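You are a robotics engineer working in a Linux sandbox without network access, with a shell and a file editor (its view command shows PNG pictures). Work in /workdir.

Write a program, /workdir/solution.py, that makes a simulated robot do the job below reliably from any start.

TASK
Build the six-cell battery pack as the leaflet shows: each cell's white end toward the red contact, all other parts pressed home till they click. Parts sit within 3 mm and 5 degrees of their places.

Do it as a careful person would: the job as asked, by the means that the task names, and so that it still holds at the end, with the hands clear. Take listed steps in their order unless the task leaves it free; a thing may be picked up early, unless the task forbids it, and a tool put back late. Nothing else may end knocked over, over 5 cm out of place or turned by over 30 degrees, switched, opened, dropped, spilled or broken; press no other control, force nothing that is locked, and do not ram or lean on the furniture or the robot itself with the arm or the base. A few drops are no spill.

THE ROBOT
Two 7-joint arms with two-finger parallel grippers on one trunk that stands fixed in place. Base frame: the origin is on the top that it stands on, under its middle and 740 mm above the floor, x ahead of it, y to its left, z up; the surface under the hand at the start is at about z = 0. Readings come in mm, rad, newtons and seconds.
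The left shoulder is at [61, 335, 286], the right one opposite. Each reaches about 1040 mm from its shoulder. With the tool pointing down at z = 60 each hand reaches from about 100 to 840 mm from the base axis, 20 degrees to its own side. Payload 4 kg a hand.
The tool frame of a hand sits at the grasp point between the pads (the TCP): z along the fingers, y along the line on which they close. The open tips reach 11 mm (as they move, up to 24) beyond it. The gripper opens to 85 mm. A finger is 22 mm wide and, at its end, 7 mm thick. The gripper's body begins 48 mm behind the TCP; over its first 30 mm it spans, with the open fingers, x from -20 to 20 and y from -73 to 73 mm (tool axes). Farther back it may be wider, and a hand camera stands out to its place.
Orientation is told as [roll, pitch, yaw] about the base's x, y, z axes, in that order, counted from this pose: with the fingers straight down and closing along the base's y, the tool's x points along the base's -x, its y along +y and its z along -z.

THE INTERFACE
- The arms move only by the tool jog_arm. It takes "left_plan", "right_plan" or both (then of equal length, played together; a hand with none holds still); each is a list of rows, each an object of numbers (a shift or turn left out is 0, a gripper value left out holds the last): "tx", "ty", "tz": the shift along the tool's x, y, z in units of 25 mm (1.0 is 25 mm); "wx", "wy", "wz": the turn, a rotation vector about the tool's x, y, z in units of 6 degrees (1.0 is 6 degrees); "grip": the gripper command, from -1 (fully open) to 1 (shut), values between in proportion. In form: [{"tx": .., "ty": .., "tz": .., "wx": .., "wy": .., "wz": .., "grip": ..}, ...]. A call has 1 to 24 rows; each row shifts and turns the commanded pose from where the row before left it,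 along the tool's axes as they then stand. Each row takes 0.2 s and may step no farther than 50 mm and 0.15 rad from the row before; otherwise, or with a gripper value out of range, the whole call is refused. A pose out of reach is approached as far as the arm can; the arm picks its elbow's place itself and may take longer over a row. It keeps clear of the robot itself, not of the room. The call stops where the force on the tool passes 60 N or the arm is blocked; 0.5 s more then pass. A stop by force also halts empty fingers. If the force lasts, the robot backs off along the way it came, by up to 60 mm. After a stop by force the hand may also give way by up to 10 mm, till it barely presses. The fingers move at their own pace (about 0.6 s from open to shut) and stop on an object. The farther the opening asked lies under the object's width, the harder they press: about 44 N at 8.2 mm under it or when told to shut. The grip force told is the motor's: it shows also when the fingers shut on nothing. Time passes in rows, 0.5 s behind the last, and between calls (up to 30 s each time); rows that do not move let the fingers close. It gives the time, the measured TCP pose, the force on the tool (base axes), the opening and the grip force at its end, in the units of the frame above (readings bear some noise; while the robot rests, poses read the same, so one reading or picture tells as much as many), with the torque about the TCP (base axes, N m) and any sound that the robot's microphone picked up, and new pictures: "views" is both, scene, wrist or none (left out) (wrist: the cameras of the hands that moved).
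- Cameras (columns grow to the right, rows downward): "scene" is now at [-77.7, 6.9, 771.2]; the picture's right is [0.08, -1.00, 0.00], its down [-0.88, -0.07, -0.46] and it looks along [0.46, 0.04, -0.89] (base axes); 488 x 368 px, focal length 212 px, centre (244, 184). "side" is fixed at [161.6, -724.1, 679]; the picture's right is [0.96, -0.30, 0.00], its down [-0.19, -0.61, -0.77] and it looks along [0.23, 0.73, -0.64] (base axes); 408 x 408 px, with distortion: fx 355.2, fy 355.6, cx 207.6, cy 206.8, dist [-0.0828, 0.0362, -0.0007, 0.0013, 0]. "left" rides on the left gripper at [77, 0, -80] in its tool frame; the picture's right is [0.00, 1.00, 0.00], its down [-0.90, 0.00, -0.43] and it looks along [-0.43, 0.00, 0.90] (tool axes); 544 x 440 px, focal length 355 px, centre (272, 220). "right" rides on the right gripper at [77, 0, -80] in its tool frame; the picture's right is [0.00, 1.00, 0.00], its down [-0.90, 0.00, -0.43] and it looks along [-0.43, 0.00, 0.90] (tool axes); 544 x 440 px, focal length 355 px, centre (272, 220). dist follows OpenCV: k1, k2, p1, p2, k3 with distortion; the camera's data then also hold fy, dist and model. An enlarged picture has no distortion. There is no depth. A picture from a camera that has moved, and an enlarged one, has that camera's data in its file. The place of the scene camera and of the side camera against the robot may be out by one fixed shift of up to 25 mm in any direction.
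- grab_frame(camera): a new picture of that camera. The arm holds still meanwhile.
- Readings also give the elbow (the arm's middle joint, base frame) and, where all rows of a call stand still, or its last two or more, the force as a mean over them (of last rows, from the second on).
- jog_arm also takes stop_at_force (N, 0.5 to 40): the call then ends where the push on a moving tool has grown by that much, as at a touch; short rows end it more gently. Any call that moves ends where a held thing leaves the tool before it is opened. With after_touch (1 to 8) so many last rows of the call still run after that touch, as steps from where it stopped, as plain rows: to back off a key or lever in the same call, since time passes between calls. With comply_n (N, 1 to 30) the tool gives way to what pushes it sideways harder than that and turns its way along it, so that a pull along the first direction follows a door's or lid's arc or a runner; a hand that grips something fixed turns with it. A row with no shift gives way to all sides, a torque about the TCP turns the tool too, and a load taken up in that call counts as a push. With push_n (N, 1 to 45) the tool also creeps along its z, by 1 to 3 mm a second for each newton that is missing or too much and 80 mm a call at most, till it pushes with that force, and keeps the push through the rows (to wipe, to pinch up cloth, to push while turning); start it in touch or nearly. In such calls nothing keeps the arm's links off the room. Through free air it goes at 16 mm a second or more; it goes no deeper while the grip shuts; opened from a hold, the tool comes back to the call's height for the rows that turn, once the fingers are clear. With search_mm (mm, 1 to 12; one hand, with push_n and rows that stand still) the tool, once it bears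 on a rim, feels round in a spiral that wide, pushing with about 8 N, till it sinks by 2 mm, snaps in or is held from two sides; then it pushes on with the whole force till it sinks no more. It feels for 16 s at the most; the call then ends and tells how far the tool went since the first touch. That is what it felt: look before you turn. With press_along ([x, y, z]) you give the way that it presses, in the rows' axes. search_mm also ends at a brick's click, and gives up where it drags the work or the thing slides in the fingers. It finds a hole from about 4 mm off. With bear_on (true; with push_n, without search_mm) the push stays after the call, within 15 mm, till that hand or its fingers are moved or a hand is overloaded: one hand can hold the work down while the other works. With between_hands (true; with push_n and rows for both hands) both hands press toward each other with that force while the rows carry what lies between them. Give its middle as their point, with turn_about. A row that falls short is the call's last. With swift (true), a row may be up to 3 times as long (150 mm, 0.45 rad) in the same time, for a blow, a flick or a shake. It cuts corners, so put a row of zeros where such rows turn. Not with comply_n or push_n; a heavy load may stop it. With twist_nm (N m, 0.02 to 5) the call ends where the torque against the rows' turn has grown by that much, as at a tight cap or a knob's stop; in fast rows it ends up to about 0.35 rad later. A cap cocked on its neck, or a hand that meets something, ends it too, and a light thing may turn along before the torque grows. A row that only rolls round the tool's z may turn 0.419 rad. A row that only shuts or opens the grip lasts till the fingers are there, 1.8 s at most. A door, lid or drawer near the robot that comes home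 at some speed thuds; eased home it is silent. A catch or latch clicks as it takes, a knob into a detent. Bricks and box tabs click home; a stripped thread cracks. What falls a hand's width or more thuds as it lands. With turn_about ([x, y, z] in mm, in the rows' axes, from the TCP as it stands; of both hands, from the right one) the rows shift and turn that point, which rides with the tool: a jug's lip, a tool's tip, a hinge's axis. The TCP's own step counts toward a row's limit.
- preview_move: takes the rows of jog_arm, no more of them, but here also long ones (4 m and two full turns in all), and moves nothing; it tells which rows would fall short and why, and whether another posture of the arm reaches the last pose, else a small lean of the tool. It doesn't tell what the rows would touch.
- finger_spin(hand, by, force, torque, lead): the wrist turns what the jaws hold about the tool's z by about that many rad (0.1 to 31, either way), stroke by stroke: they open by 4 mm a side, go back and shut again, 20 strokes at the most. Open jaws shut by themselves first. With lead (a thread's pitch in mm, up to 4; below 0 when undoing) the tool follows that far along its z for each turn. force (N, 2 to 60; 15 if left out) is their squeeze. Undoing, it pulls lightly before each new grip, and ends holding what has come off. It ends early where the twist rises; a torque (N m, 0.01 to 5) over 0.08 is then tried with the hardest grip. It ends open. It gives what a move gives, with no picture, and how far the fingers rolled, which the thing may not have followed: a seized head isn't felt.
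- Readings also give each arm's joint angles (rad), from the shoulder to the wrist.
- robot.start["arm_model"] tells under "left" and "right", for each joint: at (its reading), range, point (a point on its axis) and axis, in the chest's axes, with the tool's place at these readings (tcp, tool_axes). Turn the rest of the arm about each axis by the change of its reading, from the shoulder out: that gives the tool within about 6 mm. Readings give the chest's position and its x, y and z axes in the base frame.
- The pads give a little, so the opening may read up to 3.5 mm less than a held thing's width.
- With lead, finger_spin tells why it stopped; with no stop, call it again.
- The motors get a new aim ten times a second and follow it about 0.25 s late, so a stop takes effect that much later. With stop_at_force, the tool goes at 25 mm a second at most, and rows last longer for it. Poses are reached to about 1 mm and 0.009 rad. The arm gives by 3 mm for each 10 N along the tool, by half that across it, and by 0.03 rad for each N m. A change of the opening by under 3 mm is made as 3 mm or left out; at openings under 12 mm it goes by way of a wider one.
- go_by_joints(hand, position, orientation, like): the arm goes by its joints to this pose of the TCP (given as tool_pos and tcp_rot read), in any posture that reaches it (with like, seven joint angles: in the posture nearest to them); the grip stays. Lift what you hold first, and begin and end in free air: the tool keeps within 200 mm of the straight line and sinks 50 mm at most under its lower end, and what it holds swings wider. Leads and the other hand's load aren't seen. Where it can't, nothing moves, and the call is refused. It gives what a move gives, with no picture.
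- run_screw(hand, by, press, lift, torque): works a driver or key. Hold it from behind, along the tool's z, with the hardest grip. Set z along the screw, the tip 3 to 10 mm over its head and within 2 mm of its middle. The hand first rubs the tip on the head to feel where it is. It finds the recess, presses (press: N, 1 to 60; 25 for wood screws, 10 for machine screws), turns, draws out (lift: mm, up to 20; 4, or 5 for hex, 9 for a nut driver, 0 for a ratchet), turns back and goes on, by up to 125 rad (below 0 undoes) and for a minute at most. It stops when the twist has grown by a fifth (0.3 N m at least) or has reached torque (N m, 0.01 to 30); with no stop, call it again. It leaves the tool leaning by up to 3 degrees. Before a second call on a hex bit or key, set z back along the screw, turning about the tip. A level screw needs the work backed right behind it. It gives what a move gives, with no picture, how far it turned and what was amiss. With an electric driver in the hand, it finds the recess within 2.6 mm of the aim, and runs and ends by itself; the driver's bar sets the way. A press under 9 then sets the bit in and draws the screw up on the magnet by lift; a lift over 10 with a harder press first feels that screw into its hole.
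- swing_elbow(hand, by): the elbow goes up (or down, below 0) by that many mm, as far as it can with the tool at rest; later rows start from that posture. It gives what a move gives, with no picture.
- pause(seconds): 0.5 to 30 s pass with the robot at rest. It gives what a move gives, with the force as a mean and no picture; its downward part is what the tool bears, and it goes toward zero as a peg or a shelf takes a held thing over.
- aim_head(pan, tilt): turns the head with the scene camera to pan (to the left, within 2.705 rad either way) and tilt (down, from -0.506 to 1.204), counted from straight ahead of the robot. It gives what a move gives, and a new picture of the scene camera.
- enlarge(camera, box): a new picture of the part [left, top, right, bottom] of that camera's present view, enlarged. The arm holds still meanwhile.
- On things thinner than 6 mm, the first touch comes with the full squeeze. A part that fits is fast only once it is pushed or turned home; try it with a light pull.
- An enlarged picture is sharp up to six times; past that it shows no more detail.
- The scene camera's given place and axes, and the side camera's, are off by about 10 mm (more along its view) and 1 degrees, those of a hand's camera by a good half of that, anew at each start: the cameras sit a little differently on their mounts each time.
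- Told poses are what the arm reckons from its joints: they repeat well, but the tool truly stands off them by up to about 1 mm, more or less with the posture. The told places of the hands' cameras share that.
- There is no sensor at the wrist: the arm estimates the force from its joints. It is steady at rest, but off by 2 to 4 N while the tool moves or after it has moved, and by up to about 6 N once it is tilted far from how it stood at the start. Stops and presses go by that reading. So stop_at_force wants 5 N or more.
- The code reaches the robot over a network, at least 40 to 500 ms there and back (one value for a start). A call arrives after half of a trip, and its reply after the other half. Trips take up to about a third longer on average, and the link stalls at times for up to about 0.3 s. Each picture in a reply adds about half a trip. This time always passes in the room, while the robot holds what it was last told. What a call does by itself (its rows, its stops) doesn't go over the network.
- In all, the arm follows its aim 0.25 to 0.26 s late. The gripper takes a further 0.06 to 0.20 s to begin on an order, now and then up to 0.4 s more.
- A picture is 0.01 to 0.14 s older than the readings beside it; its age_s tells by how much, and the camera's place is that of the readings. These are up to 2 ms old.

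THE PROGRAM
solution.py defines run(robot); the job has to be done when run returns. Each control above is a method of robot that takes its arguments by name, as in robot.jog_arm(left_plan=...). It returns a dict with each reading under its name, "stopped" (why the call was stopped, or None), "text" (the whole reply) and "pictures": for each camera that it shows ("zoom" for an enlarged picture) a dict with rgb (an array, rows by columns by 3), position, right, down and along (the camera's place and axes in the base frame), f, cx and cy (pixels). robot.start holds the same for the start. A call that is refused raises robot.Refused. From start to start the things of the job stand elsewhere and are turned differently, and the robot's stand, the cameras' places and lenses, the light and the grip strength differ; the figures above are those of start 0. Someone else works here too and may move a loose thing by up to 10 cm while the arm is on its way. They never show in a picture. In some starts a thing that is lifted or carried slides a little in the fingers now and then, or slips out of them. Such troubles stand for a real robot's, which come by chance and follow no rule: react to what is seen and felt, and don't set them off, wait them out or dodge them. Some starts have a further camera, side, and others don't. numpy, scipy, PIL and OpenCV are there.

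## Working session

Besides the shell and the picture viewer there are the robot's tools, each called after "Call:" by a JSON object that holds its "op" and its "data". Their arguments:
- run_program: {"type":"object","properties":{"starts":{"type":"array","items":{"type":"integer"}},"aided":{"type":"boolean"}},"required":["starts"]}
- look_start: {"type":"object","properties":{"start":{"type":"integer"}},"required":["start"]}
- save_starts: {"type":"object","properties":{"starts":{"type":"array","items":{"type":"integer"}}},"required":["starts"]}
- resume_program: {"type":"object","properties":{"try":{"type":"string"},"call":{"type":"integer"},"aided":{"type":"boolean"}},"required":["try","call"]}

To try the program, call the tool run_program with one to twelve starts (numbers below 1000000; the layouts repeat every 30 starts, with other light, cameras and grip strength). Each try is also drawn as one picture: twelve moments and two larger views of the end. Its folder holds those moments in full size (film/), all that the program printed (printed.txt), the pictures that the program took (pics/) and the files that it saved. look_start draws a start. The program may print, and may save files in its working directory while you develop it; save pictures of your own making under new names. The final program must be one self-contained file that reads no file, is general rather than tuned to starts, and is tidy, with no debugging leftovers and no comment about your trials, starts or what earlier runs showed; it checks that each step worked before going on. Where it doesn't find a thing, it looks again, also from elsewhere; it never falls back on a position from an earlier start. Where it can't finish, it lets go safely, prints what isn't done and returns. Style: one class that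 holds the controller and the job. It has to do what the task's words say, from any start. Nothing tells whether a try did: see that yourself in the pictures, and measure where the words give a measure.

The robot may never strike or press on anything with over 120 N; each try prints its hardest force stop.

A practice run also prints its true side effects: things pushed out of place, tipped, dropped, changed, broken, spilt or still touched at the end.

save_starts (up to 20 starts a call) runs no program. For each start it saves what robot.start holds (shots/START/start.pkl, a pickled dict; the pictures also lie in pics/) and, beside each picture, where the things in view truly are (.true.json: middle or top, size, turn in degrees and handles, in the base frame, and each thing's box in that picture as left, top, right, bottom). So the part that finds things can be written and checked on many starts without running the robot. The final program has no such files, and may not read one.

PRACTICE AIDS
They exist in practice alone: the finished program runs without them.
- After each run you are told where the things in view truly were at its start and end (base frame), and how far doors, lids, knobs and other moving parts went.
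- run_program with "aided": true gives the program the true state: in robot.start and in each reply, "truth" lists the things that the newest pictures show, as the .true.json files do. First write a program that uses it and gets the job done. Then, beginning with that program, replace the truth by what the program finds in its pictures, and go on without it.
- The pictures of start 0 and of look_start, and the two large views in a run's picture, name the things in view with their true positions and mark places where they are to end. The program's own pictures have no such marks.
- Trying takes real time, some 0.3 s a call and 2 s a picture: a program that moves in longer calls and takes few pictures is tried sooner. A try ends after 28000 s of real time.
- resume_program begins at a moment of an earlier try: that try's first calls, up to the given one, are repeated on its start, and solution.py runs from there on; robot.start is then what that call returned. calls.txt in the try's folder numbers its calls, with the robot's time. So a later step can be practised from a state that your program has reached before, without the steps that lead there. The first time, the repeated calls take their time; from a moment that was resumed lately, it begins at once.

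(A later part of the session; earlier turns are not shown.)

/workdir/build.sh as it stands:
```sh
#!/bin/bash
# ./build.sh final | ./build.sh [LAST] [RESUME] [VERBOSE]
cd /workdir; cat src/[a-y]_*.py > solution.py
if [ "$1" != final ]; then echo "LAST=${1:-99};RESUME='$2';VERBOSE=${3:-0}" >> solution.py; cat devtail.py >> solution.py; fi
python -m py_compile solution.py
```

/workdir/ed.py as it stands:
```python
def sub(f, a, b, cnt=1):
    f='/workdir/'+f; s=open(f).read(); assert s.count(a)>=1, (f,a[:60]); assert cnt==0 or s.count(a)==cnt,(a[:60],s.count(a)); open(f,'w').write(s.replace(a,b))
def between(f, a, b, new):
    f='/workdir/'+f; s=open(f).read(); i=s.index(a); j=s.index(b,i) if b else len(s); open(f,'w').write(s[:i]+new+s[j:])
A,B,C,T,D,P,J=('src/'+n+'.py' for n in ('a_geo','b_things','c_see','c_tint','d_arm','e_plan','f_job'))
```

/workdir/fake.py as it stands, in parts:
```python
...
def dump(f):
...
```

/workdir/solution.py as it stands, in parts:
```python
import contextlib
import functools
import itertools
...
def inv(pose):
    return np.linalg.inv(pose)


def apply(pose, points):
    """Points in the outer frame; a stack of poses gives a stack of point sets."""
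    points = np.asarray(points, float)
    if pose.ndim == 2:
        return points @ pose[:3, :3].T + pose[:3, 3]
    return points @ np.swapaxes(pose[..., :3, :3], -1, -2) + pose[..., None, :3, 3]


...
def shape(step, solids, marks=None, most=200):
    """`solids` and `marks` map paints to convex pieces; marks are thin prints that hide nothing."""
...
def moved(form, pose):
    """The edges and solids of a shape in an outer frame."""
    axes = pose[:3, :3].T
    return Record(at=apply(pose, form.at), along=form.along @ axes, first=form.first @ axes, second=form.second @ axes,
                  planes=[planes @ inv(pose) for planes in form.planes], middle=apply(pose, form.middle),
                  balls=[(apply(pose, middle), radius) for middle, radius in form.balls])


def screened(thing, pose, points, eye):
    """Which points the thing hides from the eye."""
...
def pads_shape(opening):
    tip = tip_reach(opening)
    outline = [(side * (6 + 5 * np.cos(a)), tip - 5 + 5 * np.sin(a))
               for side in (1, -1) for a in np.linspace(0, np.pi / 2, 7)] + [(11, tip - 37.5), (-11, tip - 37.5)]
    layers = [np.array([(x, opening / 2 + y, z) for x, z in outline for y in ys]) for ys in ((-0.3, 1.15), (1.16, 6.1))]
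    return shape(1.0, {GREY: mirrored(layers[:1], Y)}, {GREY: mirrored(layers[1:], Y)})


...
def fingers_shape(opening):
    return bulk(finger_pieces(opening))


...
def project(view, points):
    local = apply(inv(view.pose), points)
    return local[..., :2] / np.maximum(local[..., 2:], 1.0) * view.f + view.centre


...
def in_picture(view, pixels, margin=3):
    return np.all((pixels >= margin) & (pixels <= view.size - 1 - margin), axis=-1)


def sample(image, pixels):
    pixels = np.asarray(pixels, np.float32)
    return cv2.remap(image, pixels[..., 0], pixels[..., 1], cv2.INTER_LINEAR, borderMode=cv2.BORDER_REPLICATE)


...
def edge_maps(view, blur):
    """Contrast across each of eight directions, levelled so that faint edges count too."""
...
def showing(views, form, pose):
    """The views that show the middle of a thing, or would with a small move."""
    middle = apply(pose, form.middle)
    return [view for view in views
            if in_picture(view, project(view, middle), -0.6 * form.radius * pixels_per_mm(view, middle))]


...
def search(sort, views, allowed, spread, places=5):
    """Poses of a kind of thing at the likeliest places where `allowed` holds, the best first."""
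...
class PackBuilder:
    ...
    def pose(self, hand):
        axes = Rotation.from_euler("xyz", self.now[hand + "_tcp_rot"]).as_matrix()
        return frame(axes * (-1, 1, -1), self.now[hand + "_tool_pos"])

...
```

```bash
cd /workdir && cat src/f_job.py
```

```text
# --------------------------------------------------------------------------
# The job
# --------------------------------------------------------------------------

# x, y and yaw of the left and the right hand, and their opening, for each look over the bench
SURVEY = (((400, 260, 20), (420, -380, 30), 85), ((370, 360, 90), (400, -150, 60), 60),
          ((290, 330, 180), (260, -130, 180), 40), ((260, 90, 190), (330, -380, 180), 20),
          ((400, 210, 270), (380, -300, 270), 85))
CLEAR_HEIGHT = 320
PARKING = {"left": (280, 500, CLEAR_HEIGHT), "right": (280, -500, CLEAR_HEIGHT)}
FIXTURES = (TRAY, RAIL, LEAFLET, BLOCK, RACK, HOLDER)
STOCK = ((TRAY, 1), (RAIL, 1), (LEAFLET, 1), (LID, 1), (CELL, 6), (BLOCK, 1), (RACK, 1), (HOLDER, 1), (BOARD, 1),
         (RED_BRIDGE, 1), (BLUE_BRIDGE, 1), (WHITE_BRIDGE, 2), (FUSE, 1), (SWITCH, 1), (PIN, 2))
TOUCH = 8
PUSHES = (18, 30, 45)
CELL_DROP = 4.0
SEATED = 1.4


class PackBuilder:
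    """Builds the pack. A grip is the pose of the tool in the frame of the thing that it takes."""

    def __init__(self, robot):
        self.robot, self.now, self.troubles = robot, robot.start, (Mishap, robot.Refused, ValueError)
        self.lens = {hand: make_view(robot.start["pictures"][hand]) for hand in HANDS}
        self.mount, self.mat = {hand: inv(self.pose(hand)) @ self.lens[hand].pose for hand in HANDS}, {}
        self.things, self.keep_out, self.border = [], solids_of(TRUNK.shape, np.eye(4)), None
        self.held = dict.fromkeys(HANDS)
        self.aim = {hand: self.pose(hand) for hand in HANDS}
        self.clicks = self.setbacks = self.refusals = 0
        self.random, self.shunned = np.random.default_rng(0), []

    # ---- what is where

    def pose(self, hand):
        axes = Rotation.from_euler("xyz", self.now[hand + "_tcp_rot"]).as_matrix()
        return frame(axes * (-1, 1, -1), self.now[hand + "_tool_pos"])

    def angles(self, hand):
        return np.array(self.now[hand + "_joint angles"])

    def opening(self, hand):
        return max(round(2 * self.now[hand + "_opening"]) / 2, 0.0)

    def holder(self, part):
        return next((hand for hand, hold in self.held.items() if hold and hold.part is part), None)

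    def held_pose(self, hand):
        return self.pose(hand) @ inv(self.held[hand].grip)

    def the(self, sort):
        return next(thing for thing in self.things if thing.sort is sort)

    def lying(self, but=None):
        return [thing for thing in self.things if thing is not but and not thing.lost and not self.holder(thing)]

    def solids(self, but=None):
        return self.keep_out + [solid for thing in self.lying(but) for solid in solids_of(thing.sort.shape, thing.pose)]

    def in_hand(self, hand):
        """The hand and what it holds, as shapes with their poses."""
        hold = self.held[hand]
        return [(hand_shape(self.opening(hand)), self.pose(hand))] + (
            [(hold.part.sort.shape, self.held_pose(hand))] if hold else [])

    def screens(self, thing, place):
        """The other things that may hide this one near a place."""
        others = [(other.sort.shape, other.pose) for other in self.lying(thing) if other.sort is not LEAFLET]
        others += [self.in_hand(hand)[1] for hand, hold in self.held.items() if hold and hold.part is not thing]
        return [(form, pose) for form, pose in others
                if np.linalg.norm(apply(pose, form.middle) - place) < form.radius + min(thing.sort.shape.radius, 110) + 30]

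    def slots(self, sort):
        """Where a thing stands if it is in a holder of its own."""
        holders = [thing for thing in self.lying() if thing.sort is HOLDER and sort is BOARD]
        return [holder.pose @ shift(BOARD.heights[1] * Z) @ spin(Z, 90) for holder in holders]

    def on_bench(self, places):
        return (depth_in(self.border, places) > 10) & (places[:, 0] > 0) & (np.hypot(places[:, 0], places[:, 1]) > 75)

    # ---- moving

    def listen(self, reply):
        self.clicks += any(line.startswith("heard") and ("snap" in line or "click" in line)
                           for line in reply["text"].lower().splitlines())

    def heed(self, reply):
        """Take in the readings after a move: what clicked, and whether the fingers still hold their parts."""
        self.now = reply
        self.listen(reply)
        for hand, hold in self.held.items():
            if hold and self.opening(hand) < max(hold.opening - 3, 1.5):
                hold.part.pose, hold.part.lost = self.held_pose(hand), True
                self.held[hand] = None
                raise Mishap("it slipped out of the fingers")

    def jog(self, hand, goals, stride=12.0, **options):
        """Go in straight lines through the goals; tells whether nothing stopped the hand."""
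        distance, angle = apart(self.aim[hand], self.pose(hand))
        path = [self.aim[hand] if distance < 1.5 and angle < 0.8 else self.pose(hand)]
        for goal in goals:
            path += glide(path[-1], goal, stride, stride / 100)
        rows, self.aim[hand] = as_rows(path), path[-1]
        for first in range(0, len(rows), 24):
            self.heed(self.robot.jog_arm(**{hand + "_plan": rows[first:first + 24]}, **options))
            if self.now["stopped"]:
                return False
        return True

    def set_opening(self, hand, opening):
        self.heed(self.robot.jog_arm(**{hand + "_plan": [{"grip": grip_value(opening)}]}))

    def route(self, hand, goal):
        """A way to the goal, as joint angles, that keeps clear of everything: low with a load, else quick."""
        start, end, hold = self.angles(hand), posture(hand, goal)[0], self.held[hand]
        solids = self.solids() + [solid for shown in self.in_hand(OTHER[hand]) for solid in solids_of(*shown)]
        loads = [(hand_shape(self.opening(hand)), np.eye(4))]
        loads += [(hold.part.sort.shape, inv(hold.grip))] if hold else []

        def gaps(poses):
            return np.min([np.minimum(room(form, poses @ place, solids, 20), headroom(form, poses @ place) - 15)
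                           for form, place in loads], axis=0)
        ends = tool_poses(hand, np.array([start, end]))
        tightest = gaps(ends) - 2

        def clear(poses):
            wanted = (tightest + 0.1 * np.linalg.norm(poses[:, None, :3, 3] - ends[:, :3, 3], axis=2)).min(axis=1)
            return np.all(gaps(poses) >= np.minimum(wanted, 18))

        def free(*way):
            poses = np.vstack([sweep(hand, *leg) for leg in zip(way, way[1:])])
            return np.abs(poses[:, 1:3, 3]).max() < 640 and clear(poses[2::5]) and clear(poses)
        usual = [*(low_ways(hand, start, end) if hold else []), *raised_ways(start, end)]
        way = next((way for way in usual if free(*way)), None) if self.refusals < 2 else None
        way = roaming_way(start, end, free, self.random) if way is None else way
        if way is None:
            raise Mishap("there is no free way for the arm")
        return way[1:]

    def hop(self, hand, angles, pose=None, halvings=4):
        """Turn the joints straight to these angles; what the robot won't do at once is done in halves."""
        pose = tool_poses(hand, angles[None])[0] if pose is None else pose
        try:
            self.heed(self.robot.go_by_joints(
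                hand=hand, position=pose[:3, 3].tolist(), like=angles.tolist(),
                orientation=Rotation.from_matrix(pose[:3, :3] * (-1, 1, -1)).as_euler("xyz").tolist()))
        except self.robot.Refused:
            if not halvings:
                self.refusals += 1
                self.shunned.append(pose)
                raise
            self.hop(hand, (self.angles(hand) + angles) / 2, None, halvings - 1)
            self.hop(hand, angles, pose, halvings - 1)
        self.aim[hand] = pose
        if apart(self.pose(hand), pose)[0] > 6:
            raise Mishap("the arm did not get to its goal")

    def travel(self, hand, goal, opening=None):
        """Go a long way through free air, with the fingers as narrow as they are at either end."""
        if opening is not None and opening < self.opening(hand) - 2:
            self.set_opening(hand, opening)
        *stops, end = self.route(hand, goal)
        for angles in stops:
            self.hop(hand, angles)
        self.hop(hand, end, goal)
        self.refusals = 0
        if opening is not None and opening > self.opening(hand) + 2:
            self.set_opening(hand, opening)

    def effort(self, hand, poses):
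        """The cost of going to each pose: the arm's strain there, and how far its joints have to turn."""
        angles, costs = posture(hand, poses)
        return costs + 0.5 * np.abs(angles - self.angles(hand)).max(axis=-1)

    def park(self, hand):
        if np.linalg.norm(self.pose(hand)[:3, 3] - PARKING[hand]) > 30:
            poses = np.array([downward(PARKING[hand], yaw) for yaw in range(0, 360, 20)])
            self.travel(hand, poses[np.argmin(self.effort(hand, poses))])

    def creep(self, hand, *goals, stride=4.0):
        """Go slowly through near goals; tells whether nothing was touched."""
        return self.jog(hand, goals, stride, stop_at_force=TOUCH)

    def withdraw(self, hand, way):
        """Move off straight, also when a push has left the arm's aim deeper than the tool."""
        goal = shift(way) @ self.pose(hand)
        for _ in range(4):
            self.jog(hand, [goal])
            if apart(self.pose(hand), goal)[0] < 6:
                return

    def push(self, hand, force, **options):
        """Press straight down. The arm gives outward under a load, so it is driven a little toward its shoulder;
        as far as the tool sinks, that is taken back."""
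        pose = self.pose(hand)
        slant = (SHOULDER[hand] - pose[:3, 3]) * (1, 1, 0) / 1200 * (not options)
        self.heed(self.robot.jog_arm(**{hand + "_plan": [{"tz": 0.0}] * 6}, push_n=force,
                                     press_along=(unit(slant - Z) @ pose[:3, :3]).tolist(), **options))
        drift = slant * (pose[2, 3] - self.pose(hand)[2, 3])
        if np.linalg.norm(drift) > 0.5:
            self.heed(self.robot.jog_arm(**{hand + "_plan": as_rows([pose, shift(-drift) @ pose])}))

    def push_until(self, hand, forces, done):
        """Push harder and harder till it is done; tells whether it is. The load is then taken off, so that the hand
        won't spring aside as it leaves."""
        for force in forces:
            self.push(hand, force)
            success = done()
            if success:
                break
        self.push(hand, 1)
        return success

    # ---- looking

    def view_of(self, hand, picture):
        view = make_view(picture)
        view.hand, view.opening, view.tool = hand, self.opening(hand), self.pose(hand)
        view.pose, view.screens = view.tool @ self.mount[hand], [(fingers_shape(view.opening), view.tool)]
        return view

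    def paint(self, view):
        label(view, self.mat[view.hand], [apply(pose, piece) for form, pose in view.screens for piece in form.solids])
        return view

    def settle(self):
        self.heed(self.robot.pause(seconds=0.5))

    def look(self, hand, points, margin=8):
        """A new picture of the hand's camera, enlarged to the points and `margin` mm round them."""
        self.settle()
        lens = self.lens[hand]
        lens.pose = self.pose(hand) @ self.mount[hand]
        pixels = np.clip(project(lens, points), 0, lens.size)
        spread = np.ptp(pixels, axis=0) + 2 * margin * pixels_per_mm(lens, points.mean(axis=0))
        half = lens.size / 2 * np.clip((spread / lens.size).max(), 1 / 6, 1)
        centre = np.clip((pixels.min(axis=0) + pixels.max(axis=0)) / 2, half, lens.size - half)
        reply = self.robot.enlarge(camera=hand, box=[round(c) for c in (*(centre - half), *(centre + half))])
        self.listen(reply)
        view, other = self.view_of(hand, *reply["pictures"].values()), OTHER[hand]
        if apart(self.pose(other), view.tool)[0] < 150:
            view.screens.append((fingers_shape(self.opening(other)), self.pose(other)))
        return self.paint(view)

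    def survey(self, turn_by=0):
        """Pictures of the whole bench, from above everything on it."""
        for hand in HANDS:
            if self.pose(hand)[2, 3] < CLEAR_HEIGHT - 5:
                self.jog(hand, [above(self.pose(hand), CLEAR_HEIGHT - self.pose(hand)[2, 3])], 40)
        views = []
        for *places, opening in SURVEY:
            for hand, (x, y, yaw) in zip(HANDS, places):
                with contextlib.suppress(*self.troubles):
                    self.travel(hand, downward((x, y, CLEAR_HEIGHT), yaw + turn_by), opening)
                    self.settle()
                    views.append(self.view_of(hand, self.robot.grab_frame(camera=hand)["pictures"][hand]))
        return views

    def fit_mount(self, hand, views, landmarks, reaches, slack):
        """Correct where a camera sits on its hand, by the finger pads and by things whose places are known."""
        forms, frames = [], []
        for view in (view for view in views if view.hand == hand):
            shown = [pads_shape(view.opening)] + [moved(thing.sort.shape, inv(view.tool) @ thing.pose)
                                                  for thing in landmarks if showing([view], thing.sort.shape, thing.pose)]
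            forms += shown
            frames += [Record(**{**vars(view), "pose": self.mount[hand], "screens": []})] * len(shown)
        self.mount[hand] = inv(fit(forms, np.eye(4), frames, reaches, slack)[0]) @ self.mount[hand]
        for view in views:
            view.pose = view.tool @ self.mount[view.hand]

    def calibrate(self, views):
        for hand in HANDS:
            own = [view for view in views if view.hand == hand]
            self.mat[hand] = mat_tint(own)
            pads, _ = max((find_pads(Record(**{**vars(view), "pose": self.mount[hand], "screens": []}))
                           for view in own if 30 < view.opening < 70), key=lambda found: found[1])
            self.mount[hand] = inv(pads) @ self.mount[hand]
            self.fit_mount(hand, views, [], (1, 0.7, 0.5, 0.4), (3, 3, 3, 0.02, 0.02, 0.02))
        self.take_stock(views, ((TRAY, 1), (LID, 1), (BLOCK, 1)))
        for reaches in ((5, 4, 3), (3, 2), (3, 2), (2, 1.5), (1.5, 1), (1, 1)):
            for thing in self.lying():
                thing.pose, _ = fit(thing.sort.shape, thing.pose, showing(views, thing.sort.shape, thing.pose),
                                    reaches, (3, 3, 1e-3, 1e-5, 1e-5, 0.02))
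            for hand in HANDS:
                self.fit_mount(hand, views, self.lying(), np.minimum(reaches, 2), (2, 2, 2, 0.01, 0.01, 0.01))

    def take_stock(self, views, stock):
        """Find the things in the survey's pictures, and mark where the hands must not go."""
        strike_out([self.paint(view) for view in views], TRUNK.shape, np.eye(4))
        self.things, (self.border, far, left) = [], mat_border(views)
        tall = [block((far - 3, far + 300), pm(1200), (0, 1000)), block((430, far), (left - 3, left + 500), (0, 800))]
< truncated lines 294-566 >
...index):
                costs = costs[index] + 2 * gap_cost(hands_room((width, grip), (other_width, grips[index])), least)
                options += [(cost, other_width, other) for cost, other in zip(costs, grips[index])]
        tried = []
        for cost, other_width, other in sorted(options, key=lambda option: option[0]):
            if cost < bound and not any(np.allclose(other[:3, :3], axes) for axes in tried):
                tried.append(other[:3, :3])
                more, place = self.meeting(giver, part, (grip, other), (width, other_width))
                if cost + more < bound:
                    bound = cost + more
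                    best = Record(cost=bound, place=place, grip=other, width=other_width, exact=True)
        return best

    def pick_options(self, part, candidates):
        """Those of the candidate grips with which a hand can take the part from where it lies, the best first."""
        sort, solids, options = part.sort, self.solids(part), []
        floor = apply(part.pose, sort.shape.corners)[:, 2].min()
        floor = floor if floor < 2 else 0
        for pose, width, grips, costs in candidates(sort, part.pose):
            index = np.flatnonzero(tilt(pose @ grips) < 50)
            tools = pose @ grips[index]
            low = np.minimum(*(headroom(hand_shape(w), tools) for w in (width, open_for(width))))
            costs = costs[index] + (tilt(tools) / 22) ** 2 + self.whim(tools) + np.where(low < floor + 0.6, np.inf, 0)
            for hand in HANDS:
                own = costs + np.maximum(strain(hand, tools), strain(hand, behind(tools, 40)))
                best = np.argsort(own)[:1200]
                best = best[np.isfinite(own[best])]
                own[best] += grazing(sort, width, grips[index[best]])
                best = best[np.isfinite(own[best])]
                own = own[best] + gap_cost(gripping_room(width, tools[best], solids), 0.5)
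                options += [Record(cost=cost, hand=hand, pose=pose, grip=grip, width=width, exact=candidates is exact_grips)
                            for cost, grip in zip(own, grips[index[best]]) if np.isfinite(cost)]
        return sorted(options, key=lambda option: option.cost)

    def plan_pick(self, part, seats):
        """The pick that leads on best: straight to the seat, by the other hand, or else to a free spot."""
        options = self.pick_options(part, exact_grips)
        if not options or options[0].cost > ROUGH:
            rough = self.pick_options(part, rough_grips)
            if rough and (not options or rough[0].cost < options[0].cost):
                return rough[0]
        if not options:
            raise Mishap("there is no room to grip it")
        best, bound = options[0], options[0].cost + 22
        if seats is None:
            return best
        for hand, width in {(option.hand, option.width) for option in options}:
            group = [option for option in options if (option.hand, option.width) == (hand, width)]
            costs = self.seating(hand, part, seats, width, np.array([option.grip for option in group]), 0.5)[0]
            for option, cost in zip(group, costs):
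                if option.cost + cost < bound:
                    best, bound = option, option.cost + cost
        if bound > options[0].cost + 8:
            takeovers = {hand: self.takeovers(OTHER[hand], part, seats) for hand in HANDS}
            for option in (option for option in options if option.cost + 5 < bound):
                plan = self.plan_handover(option.hand, part, option.width, option.grip, takeovers[option.hand],
                                          1.2, bound - option.cost - 5)
                if plan:
                    best, bound = option, option.cost + plan.cost + 5
        return best

    def plan_put_down(self, hand):
        """A tool pose that lays the held part on a free spot within reach of both hands."""
        hold = self.held[hand]
        form, solids, fingers = hold.part.sort.shape, self.solids(), hand_shape(open_for(hold.width))
        rests = hold.part.sort.rests + ([spin(Y, -90)] if hold.part.sort is PIN else [])
        lean = min((rest @ hold.grip for rest in rests), key=tilt)
        if tilt(lean) > 35:
            lean = turn(swing(lean[:3, 2], -Z) * (1 - 35 / tilt(lean))) @ lean
        lean = shift(-apply(lean @ inv(hold.grip), form.middle)) @ lean
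        lean = above(lean, -min(headroom(form, lean @ inv(hold.grip)), headroom(fingers, lean)))
        options = grid(range(200, 520, 30), range(-330, 360, 30), range(0, 360, 30))
        options = options[self.on_bench(options * (1, 1, 0))]
        tools = stack(np.radians(options[:, 2:]) * Z, options * (1, 1, 0)) @ lean
        centres = stack(0 * options, options * (1, 1, 0)) @ downward(30 * Z)
        costs = self.effort(hand, tools) + self.whim(tools) + sum(
            ramp(np.abs(span_of(each, centres)[1] - 480), 100, 260).clip(0, 8) for each in HANDS)
        index = np.flatnonzero(np.isfinite(costs))
        gaps = room(form, tools[index] @ inv(hold.grip), solids, 40)
        costs = costs[index] + ramp(gaps, 40, 6) * 2
        for k in np.argsort(costs)[:100]:
            if np.isfinite(costs[k]) and gripping_room(hold.width, tools[index[k], None], solids)[0] > 2.9:
                return tools[index[k]]
        raise Mishap("there is no free spot to lay it on")

    # ---- handling

    def take(self, hand, part, pose, plan):
        """From just before the part: go in and shut the fingers on it."""
        goal, width = pose @ plan.grip, plan.width
        self.creep(hand, behind(goal, 25), goal)
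        if apart(self.pose(hand), goal)[0] < 2.5:
            grip = inv(pose) @ self.pose(hand)
            self.set_opening(hand, 0)
            if max(width - 3.5 if plan.exact else 0, 2) <= self.opening(hand) <= width + 1.5:
                self.held[hand] = Record(part=part, grip=grip, width=width, opening=self.opening(hand), sure=False,
                                         setbacks=self.setbacks)
                self.held[hand].view = self.look_at_hold(hand)
                return
            self.set_opening(hand, max(open_for(width), self.opening(hand) + 6))
        else:
            self.shunned.append(goal)
        self.withdraw(hand, -40 * goal[:3, 2])
        raise Mishap("the fingers did not get hold of it")

    def let_go(self, hand):
        hold, pose = self.held[hand], self.pose(hand)
        hold.part.pose, self.held[hand] = self.held_pose(hand), None
        self.set_opening(hand, open_for(hold.width))
        self.withdraw(hand, -45 * pose[:3, 2])

    def pick(self, part, seats):
        plan = self.plan_pick(part, seats)
        self.park(OTHER[plan.hand])
        self.travel(plan.hand, behind(plan.pose @ plan.grip, 40), open_for(plan.width))
        pose = self.refit(plan.hand, part, plan.pose)
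        self.take(plan.hand, part, pose, plan)
        self.withdraw(plan.hand, 45 * Z)
        if seats is not None and plan.exact:
            self.measure_hold(plan.hand)

    def hand_over(self, giver, plan):
        taker, hold = OTHER[giver], self.held[giver]
        self.park(taker)
        self.travel(giver, plan.place @ hold.grip)
        self.travel(taker, behind(self.held_pose(giver) @ plan.grip, 45), open_for(plan.width))
        self.measure_hold(giver)
        if hands_room((hold.width, hold.grip), (plan.width, plan.grip[None]))[0] < 0.2:
            raise Mishap("it has slid in the fingers")
        pose = self.refit(taker, hold.part, self.held_pose(giver))
        self.take(taker, hold.part, pose, plan)
        self.let_go(giver)
        self.park(giver)
        self.measure_hold(taker)

    def put_down(self, hand):
        part, goal = self.held[hand].part, self.plan_put_down(hand)
        self.park(OTHER[hand])
        self.travel(hand, above(goal, 40))
        self.creep(hand, goal, stride=3)
        self.let_go(hand)
        part.pose = canonical(part.sort, part.pose)

    def lookout(self, hand, expected):
        """Where a hand stands to see a seat: over it, or beside it if the held part would hide the tray."""
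        hold, aside = self.held[hand], 75 * (self.held[hand].part.sort is LID)
        poses = np.array([above(expected @ shift(0, side * aside, 0) @ hold.grip, 32) for side in (1, -1)])
        return poses[np.argmin(strain(hand, poses) - room(hand_shape(hold.width), poses, self.solids(), 20))]

    def insert(self, hand, seat):
        """Bring the held part down into its seat, push till it clicks, and let go."""
        hold, part = self.held[hand], self.held[hand].part
        expected, heights = self.the(TRAY).pose @ seat, np.arange(30.0)
        tight = room(part.sort.shape, np.array([above(expected, h) for h in heights]), self.solids(), 3) < 1.5
        entry = heights[tight].max(initial=5)
        self.park(OTHER[hand])
        self.travel(hand, self.lookout(hand, expected))
        self.measure_hold(hand)
        if not np.isfinite(self.seating(hand, part, seat[None], hold.width, hold.grip[None], -4)[0][0]):
            raise Mishap("it has slid in the fingers")
        goal, part.seat = self.sight_seat(hand, part, seat)[0] @ hold.grip, seat
        if self.creep(hand, above(goal, 28), above(goal, entry + 2)):
            self.creep(hand, above(goal, -0.5 if part.sort.clicks else CELL_DROP), stride=2)

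        def short():
            return self.pose(hand)[2, 3] - goal[2, 3]
        if short() > max(entry - 5, 4.5):
            self.push(hand, 12, search_mm=3)
        if short() > max(entry - 5, 4.5):
            self.withdraw(hand, 35 * Z)
            raise Mishap("it caught on the rim of its seat")
        if part.sort.clicks and not self.clicks:
            self.push_until(hand, PUSHES[:2 + self.setbacks], lambda: self.clicks)
        self.let_go(hand)

    def offset_from(self, hand, part, seat):
        """Look at a part that is in or on its seat: the seat as seen, and how far the part is off (mm and degrees)."""
        target, view = self.sight_seat(hand, part, seat)
        slack = (1, 1, 3, *[min(0.08, 3 / part.sort.shape.radius)] * 3)
        pose, support = best_fit(part.sort, [above(target, height) for height in (0, 4, 8)], [view], slack,
                                 self.screens(part, target[:3, 3]))
        if support < 0.25:
            part.lost = True
            raise Mishap("it is not in its seat")
        part.pose = self.the(TRAY).pose @ seat @ inv(target) @ pose
        return target, *apart(target, pose)

    def press(self, hand, part, pose, top):
        """Press on a place of a part with the shut fingers; tells whether it clicked, or a cell lies deep enough."""
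        place, yaw = apply(pose, top) + tip_reach(0) * Z, np.degrees(np.arctan2(pose[1, 0], pose[0, 0]))
        tools = np.array([downward(place, yaw + angle) for angle in (0, 90, 180, 270)])
        goal = tools[np.argmin(self.effort(hand, tools) - room(hand_shape(0), above(tools, 3), self.solids(part), 3))]
        self.travel(hand, above(goal, 25), 0)
        self.creep(hand, above(goal, -1), stride=3)
        if part.sort.clicks:
            home = self.push_until(hand, PUSHES, lambda: self.clicks)
        else:
            home = self.push_until(hand, (10, 25), lambda: -4 < self.pose(hand)[2, 3] - goal[2, 3] < SEATED)
        self.withdraw(hand, 45 * Z)
        return home

    def finish(self, hand, part, seat):
        """Press home a part that was put into its seat and hasn't clicked; tells whether it is home then."""
        target, distance, angle = self.offset_from(hand, part, seat)
        target[2, 3] = seat[2, 3]
        if distance < 10 and angle < 12 and any(self.press(hand, part, target, top) for top in part.sort.tops):
            return True
        raise Mishap("it did not go home")

    def advance(self, part, seats):
        """Take a part one step toward its seat; tells whether it is home."""
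        if not self.holder(part):
            self.pick(part, seats if self.examine(part) else None)
        hand = self.holder(part)
        hold = self.held[hand]
        if hold.sure and self.setbacks < hold.setbacks + 2:
            cost, seat = (value[0] for value in self.seating(hand, part, seats, hold.width, hold.grip[None], -2.5))
            if np.isfinite(cost):
                self.insert(hand, seats[seat])
                return part.sort.clicks and self.clicks or self.finish(hand, part, seats[seat])
            plan = self.plan_handover(hand, part, hold.width, hold.grip, self.takeovers(OTHER[hand], part, seats), 0.8)
            if plan:
                self.hand_over(hand, plan)
                return False
        self.put_down(hand)
        return False

    def mount_part(self, sort, seats):
        """Bring a part of this kind into its seat; tells whether that worked."""
        part = min((thing for thing in self.things if thing.sort is sort and not thing.home), key=lambda thing: thing.lost)
        self.setbacks, self.clicks, self.shunned, part.seat = 0, 0, [], seats[0]
        for _ in range(14):
            try:
                part.home = self.advance(part, seats)
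            except self.troubles as mishap:
                print(f"{sort.name}: {mishap}")
                self.setbacks += 1
                part.home = sort.clicks and self.clicks and not self.holder(part)
            if part.home:
                part.pose, part.lost = self.the(TRAY).pose @ part.seat, False
                return True
        return False

    def find_bench(self):
        """Look over the bench, once more from other sides if a fixture is missing."""
        views = [self.view_of(hand, self.robot.start["pictures"][hand]) for hand in HANDS]
        for turn_by in (0, 45):
            views += self.survey(turn_by)
            self.calibrate(views)
            self.take_stock(views, STOCK)
            if not any(self.the(sort).lost for sort in FIXTURES):
                break
        tray = self.the(TRAY)
        if tray.lost:
            raise Mishap("the tray is nowhere to be seen")
        tray.pose, _ = fit(TRAY.shape, tray.pose, showing(views, TRAY.shape, tray.pose), (4, 3, 2, 1.5, 1, 1),
                           (3, 3, 1e-3, 1e-5, 1e-5, 0.02))

    def clear_away(self):
        for hand in HANDS:
            try:
                if self.held[hand]:
                    self.put_down(hand)
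                self.park(hand)
            except self.troubles as mishap:
                print(f"{hand} hand: {mishap}")

    def run(self):
        steps = leaflet_steps()
        try:
            self.find_bench()
            while steps and self.mount_part(*steps[0]):
                print(f"{steps.pop(0)[0].name}: in place")
        except self.troubles as mishap:
            print(mishap)
        self.clear_away()
        print("Not done: " + ", ".join(sort.name for sort, _ in steps) if steps else "The pack is built.")


def run(robot):
    PackBuilder(robot).run()
```

```bash
cd /workdir && cp solution.py /tmp/before.py && p(){ sed -n "$(( $2 - 2 )),$(( $2 + 2 ))p" $1; echo ---; }; p src/a_geo.py 220; p src/b_things.py 77; p src/c_tint.py 164; p src/c_tint.py 255; p src/c_tint.py 271; p src/d_arm.py 42; p src/d_arm.py 58; p src/d_arm.py 69; p src/f_job.py 266; p src/f_job.py 297;  p src/f_job.py 326; p src/f_job.py 389
```

```text
                  skin=skin_of(sparse, np.zeros(len(sparse))),
                  at=at[keep], along=along[keep], first=first[keep], second=second[keep],
                  spots=spots[bare], normals=normals[bare], paints=np.array(paints)[owners[bare]], area=patch * bare.sum())


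---
    """Two opposite faces of a box that the pads may take; `enough` mm2 of them make a firm hold."""
    low, high = np.array([xs, ys, zs], float).T
    return Record(closing=closing, middle=(low + high) / 2, size=high - low, width=(high - low) @ closing, enough=enough)


---
            basis = line_of_sight(view, apply(pose, form.middle))
            own, _ = max((fit(form, start, [view], FINE[2:5], (1, 1, 0.3, 1e-5, 1e-5, 1e-5), screens, basis)
                          for start in nudged(form, pose, view, screens, reach, basis) or [pose]), key=lambda found: found[1])
            view.pose = pose @ inv(own) @ view.pose
        pose, support = fit(form, pose, views, FINE[2:], slack, screens)
---
    if len(shown) and shown[-1] > max(0.06, 2 * shown[:-1].max(initial=0)):
        return sides[np.nanargmax(marks)]
    return sides[np.argmax(np.isnan(marks))] if len(shown) == 3 and shown[-1] < 0.03 and np.isnan(marks[::2]).any() else None


---
    moves = project(before, middle + slides[:, None] * before.tool[:3, 2]) - project(before, middle)
    places = (pixels + moves[:, None] - before.centre) * after.f / before.f + after.centre
    match = np.corrcoef(sample(edge_maps(before, 2.0)[4], pixels[None]), sample(edge_maps(after, 2.0)[4], places))[0, 1:]
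    return slides[np.argmax(match)] if match.max() > 0.45 else None
---
    return np.stack([np.stack([
        -side * heading, lean, 0 * lean, elbow, side * np.arctan2(way * local[..., 1, 2], way * local[..., 0, 2]),
        way * np.arccos(np.clip(local[..., 2, 2], -1, 1)), side * np.arctan2(-way * local[..., 2, 1], way * local[..., 2, 0])
    ], axis=-1) for way in (1, -1)])

---
             for shares in ([0.5], [0.1], [0.9], [0.2, 0.8], [0, 0.7], [0.3, 1], [0, 1])]
    found = [way for way in found if within_limits(way[1:-1])]
    return sorted([np.array([start, end]), *found], key=lambda way: np.sum(0.5 + np.abs(np.diff(way, axis=0)).max(axis=1)))


---
        aim = random.uniform(*JOINT_RANGE)
        chain = nearest(trees[side], aim)
        step = chain[-1] + (aim - chain[-1]) * random.uniform(0, 0.5) + random.normal(size=7) * (1, 1, 0, 1, 2, 2, 0) / 6
        if within_limits(step) and free(chain[-1], step):
            trees[side].append(chain + [step])
---
        for view in (view for view in views if view.hand == hand):
            shown = [pads_shape(view.opening)] + [moved(thing.sort.shape, inv(view.tool) @ thing.pose)
                                                  for thing in landmarks if showing([view], thing.sort.shape, thing.pose)]
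            forms += shown
            frames += [Record(**{**vars(view), "pose": self.mount[hand], "screens": []})] * len(shown)
---
            behind_tray = sort is LEAFLET and not self.the(TRAY).lost
            low, high = (self.the(TRAY).pose[0, 3], far - 120) if behind_tray else (0, far)
            found = search(sort, views, lambda places: self.on_bench(places) & (low < places[:, 0]) & (places[:, 0] < high),
                           spread_of(sort, len(sort.rests) > 1 or sort is PIN), count + 3)
            if self.slots(sort) and (not found or likeness(sort, found[0], views) < 0.45):
---
        def framed(tool_pose):
            lens = Record(**{**vars(self.lens["left"]), "pose": tool_pose @ MOUNT})
            return in_picture(lens, project(lens, spots)) & ~screened(fingers_shape(85), tool_pose, spots, lens.pose[:3, 3])
        eyes = [view.pose[:3, 3] for view in views]
        known = np.max([facing(view.pose[:3, 3]) * framed(view.tool) for view in views] + [np.zeros(len(spots))], axis=0)
---
        for start in (part.pose, *climb(form, np.array([part.pose] * 3 + turned), views, spread_of(sort, True))[:2]):
            for guise in sort.guises:
                fits.append(fit_together(sort, canonical(sort, start) @ guise, views, (4, 4, 4, 0.2, 0.2, 0.2), screens))
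        resting = [(pose, 1e-3) for pose in self.slots(sort)] + [(above(self.the(TRAY).pose @ part.seat, 2), 3)]
        for start in (part.pose, max(fits, key=lambda found: found.merit).pose):
---
```

```bash
cd /workdir && cat > /tmp/wrap.py <<'EOF'
from ed import *
sub(A,'import contextlib\n','''"""Builds the six-cell battery pack.

The hand cameras survey the bench, and shape models of the parts are fitted to the pictures. Part by part, in the
leaflet's order, a hand takes it (handing it over or laying it down where it must be turned), measures how it sits in
the fingers, lowers it into its seat and presses till it clicks.
"""
import contextlib
''')
sub(A,'''paints=np.array(paints)[owners[bare]], area=patch''','''paints=np.array(paints)[owners[bare]],
                  area=patch''')
sub(B,'''width=(high - low) @ closing, enough=enough)''','''width=(high - low) @ closing,
                  enough=enough)''')
sub(T,'''basis) or [pose]), key=lambda found: found[1])''','''basis) or [pose]),
                         key=lambda found: found[1])''')
sub(T,'''    return sides[np.argmax(np.isnan(marks))] if len(shown) == 3 and shown[-1] < 0.03 and np.isnan(marks[::2]).any() else None''',
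'''    return (sides[np.argmax(np.isnan(marks))] if len(shown) == 3 and shown[-1] < 0.03 and np.isnan(marks[::2]).any()
            else None)''')
sub(T,'''pixels[None]), sample(edge_maps(after, 2.0)[4], places))''','''pixels[None]),
                        sample(edge_maps(after, 2.0)[4], places))''')
sub(D,'''-1, 1)), side * np.arctan2(-way''','''-1, 1)),
        side * np.arctan2(-way''')
sub(D,'''*found], key=lambda way: np.sum''','''*found],
                  key=lambda way: np.sum''')
sub(D,'''        step = chain[-1] + (aim - chain[-1]) * random.uniform(0, 0.5) + random.normal(size=7) * (1, 1, 0, 1, 2, 2, 0) / 6''',
'''        step = (chain[-1] + (aim - chain[-1]) * random.uniform(0, 0.5)
                + random.normal(size=7) * (1, 1, 0, 1, 2, 2, 0) / 6)''')
sub(J,'''                if np.linalg.norm(apply(pose, form.middle) - place) < form.radius + min(thing.sort.shape.radius, 110) + 30]''',
'''                if np.linalg.norm(apply(pose, form.middle) - place)
                < form.radius + min(thing.sort.shape.radius, 110) + 30]''')
sub(J,'''            shown = [pads_shape(view.opening)] + [moved(thing.sort.shape, inv(view.tool) @ thing.pose)
                                                  for thing in landmarks if showing([view], thing.sort.shape, thing.pose)]''',
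'''            shown = [pads_shape(view.opening)] + [
                moved(thing.sort.shape, inv(view.tool) @ thing.pose)
                for thing in landmarks if showing([view], thing.sort.shape, thing.pose)]''')
sub(J,'''found = search(sort, views, lambda places''','''found = search(sort, views,
                           lambda places''')
sub(J,'''            return in_picture(lens, project(lens, spots)) & ~screened(fingers_shape(85), tool_pose, spots, lens.pose[:3, 3])''',
'''            return (in_picture(lens, project(lens, spots))
                    & ~screened(fingers_shape(85), tool_pose, spots, lens.pose[:3, 3]))''')
sub(J,'''+ [np.zeros(len(spots))], axis=0)''','''+ [np.zeros(len(spots))],
                       axis=0)''')
sub(J,'''@ guise, views, (4, 4, 4, 0.2, 0.2, 0.2), screens))''','''@ guise, views, (4, 4, 4, 0.2, 0.2, 0.2),
                                         screens))''')
sub(J,'''width=width, exact=candidates is exact_grips)''','''width=width,
                                   exact=candidates is exact_grips)''')
sub(J,'''not thing.home), key=lambda thing: thing.lost)''','''not thing.home),
                   key=lambda thing: thing.lost)''')
EOF
cp -r src /tmp/src_backup_final && PYTHONPATH=. python /tmp/wrap.py && ./build.sh final && awk 'length>120' solution.py; python - <<'EOF'
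import ast
a=ast.parse(open('/tmp/before.py').read()); b=ast.parse(open('/workdir/solution.py').read())
b.body=b.body[1:]
print(ast.dump(a)==ast.dump(b))
EOF
wc -l solution.py; md5sum solution.py
```

```text
True
2046 solution.py
5c71b4b56b415d44299838c6ca124181  solution.py
```

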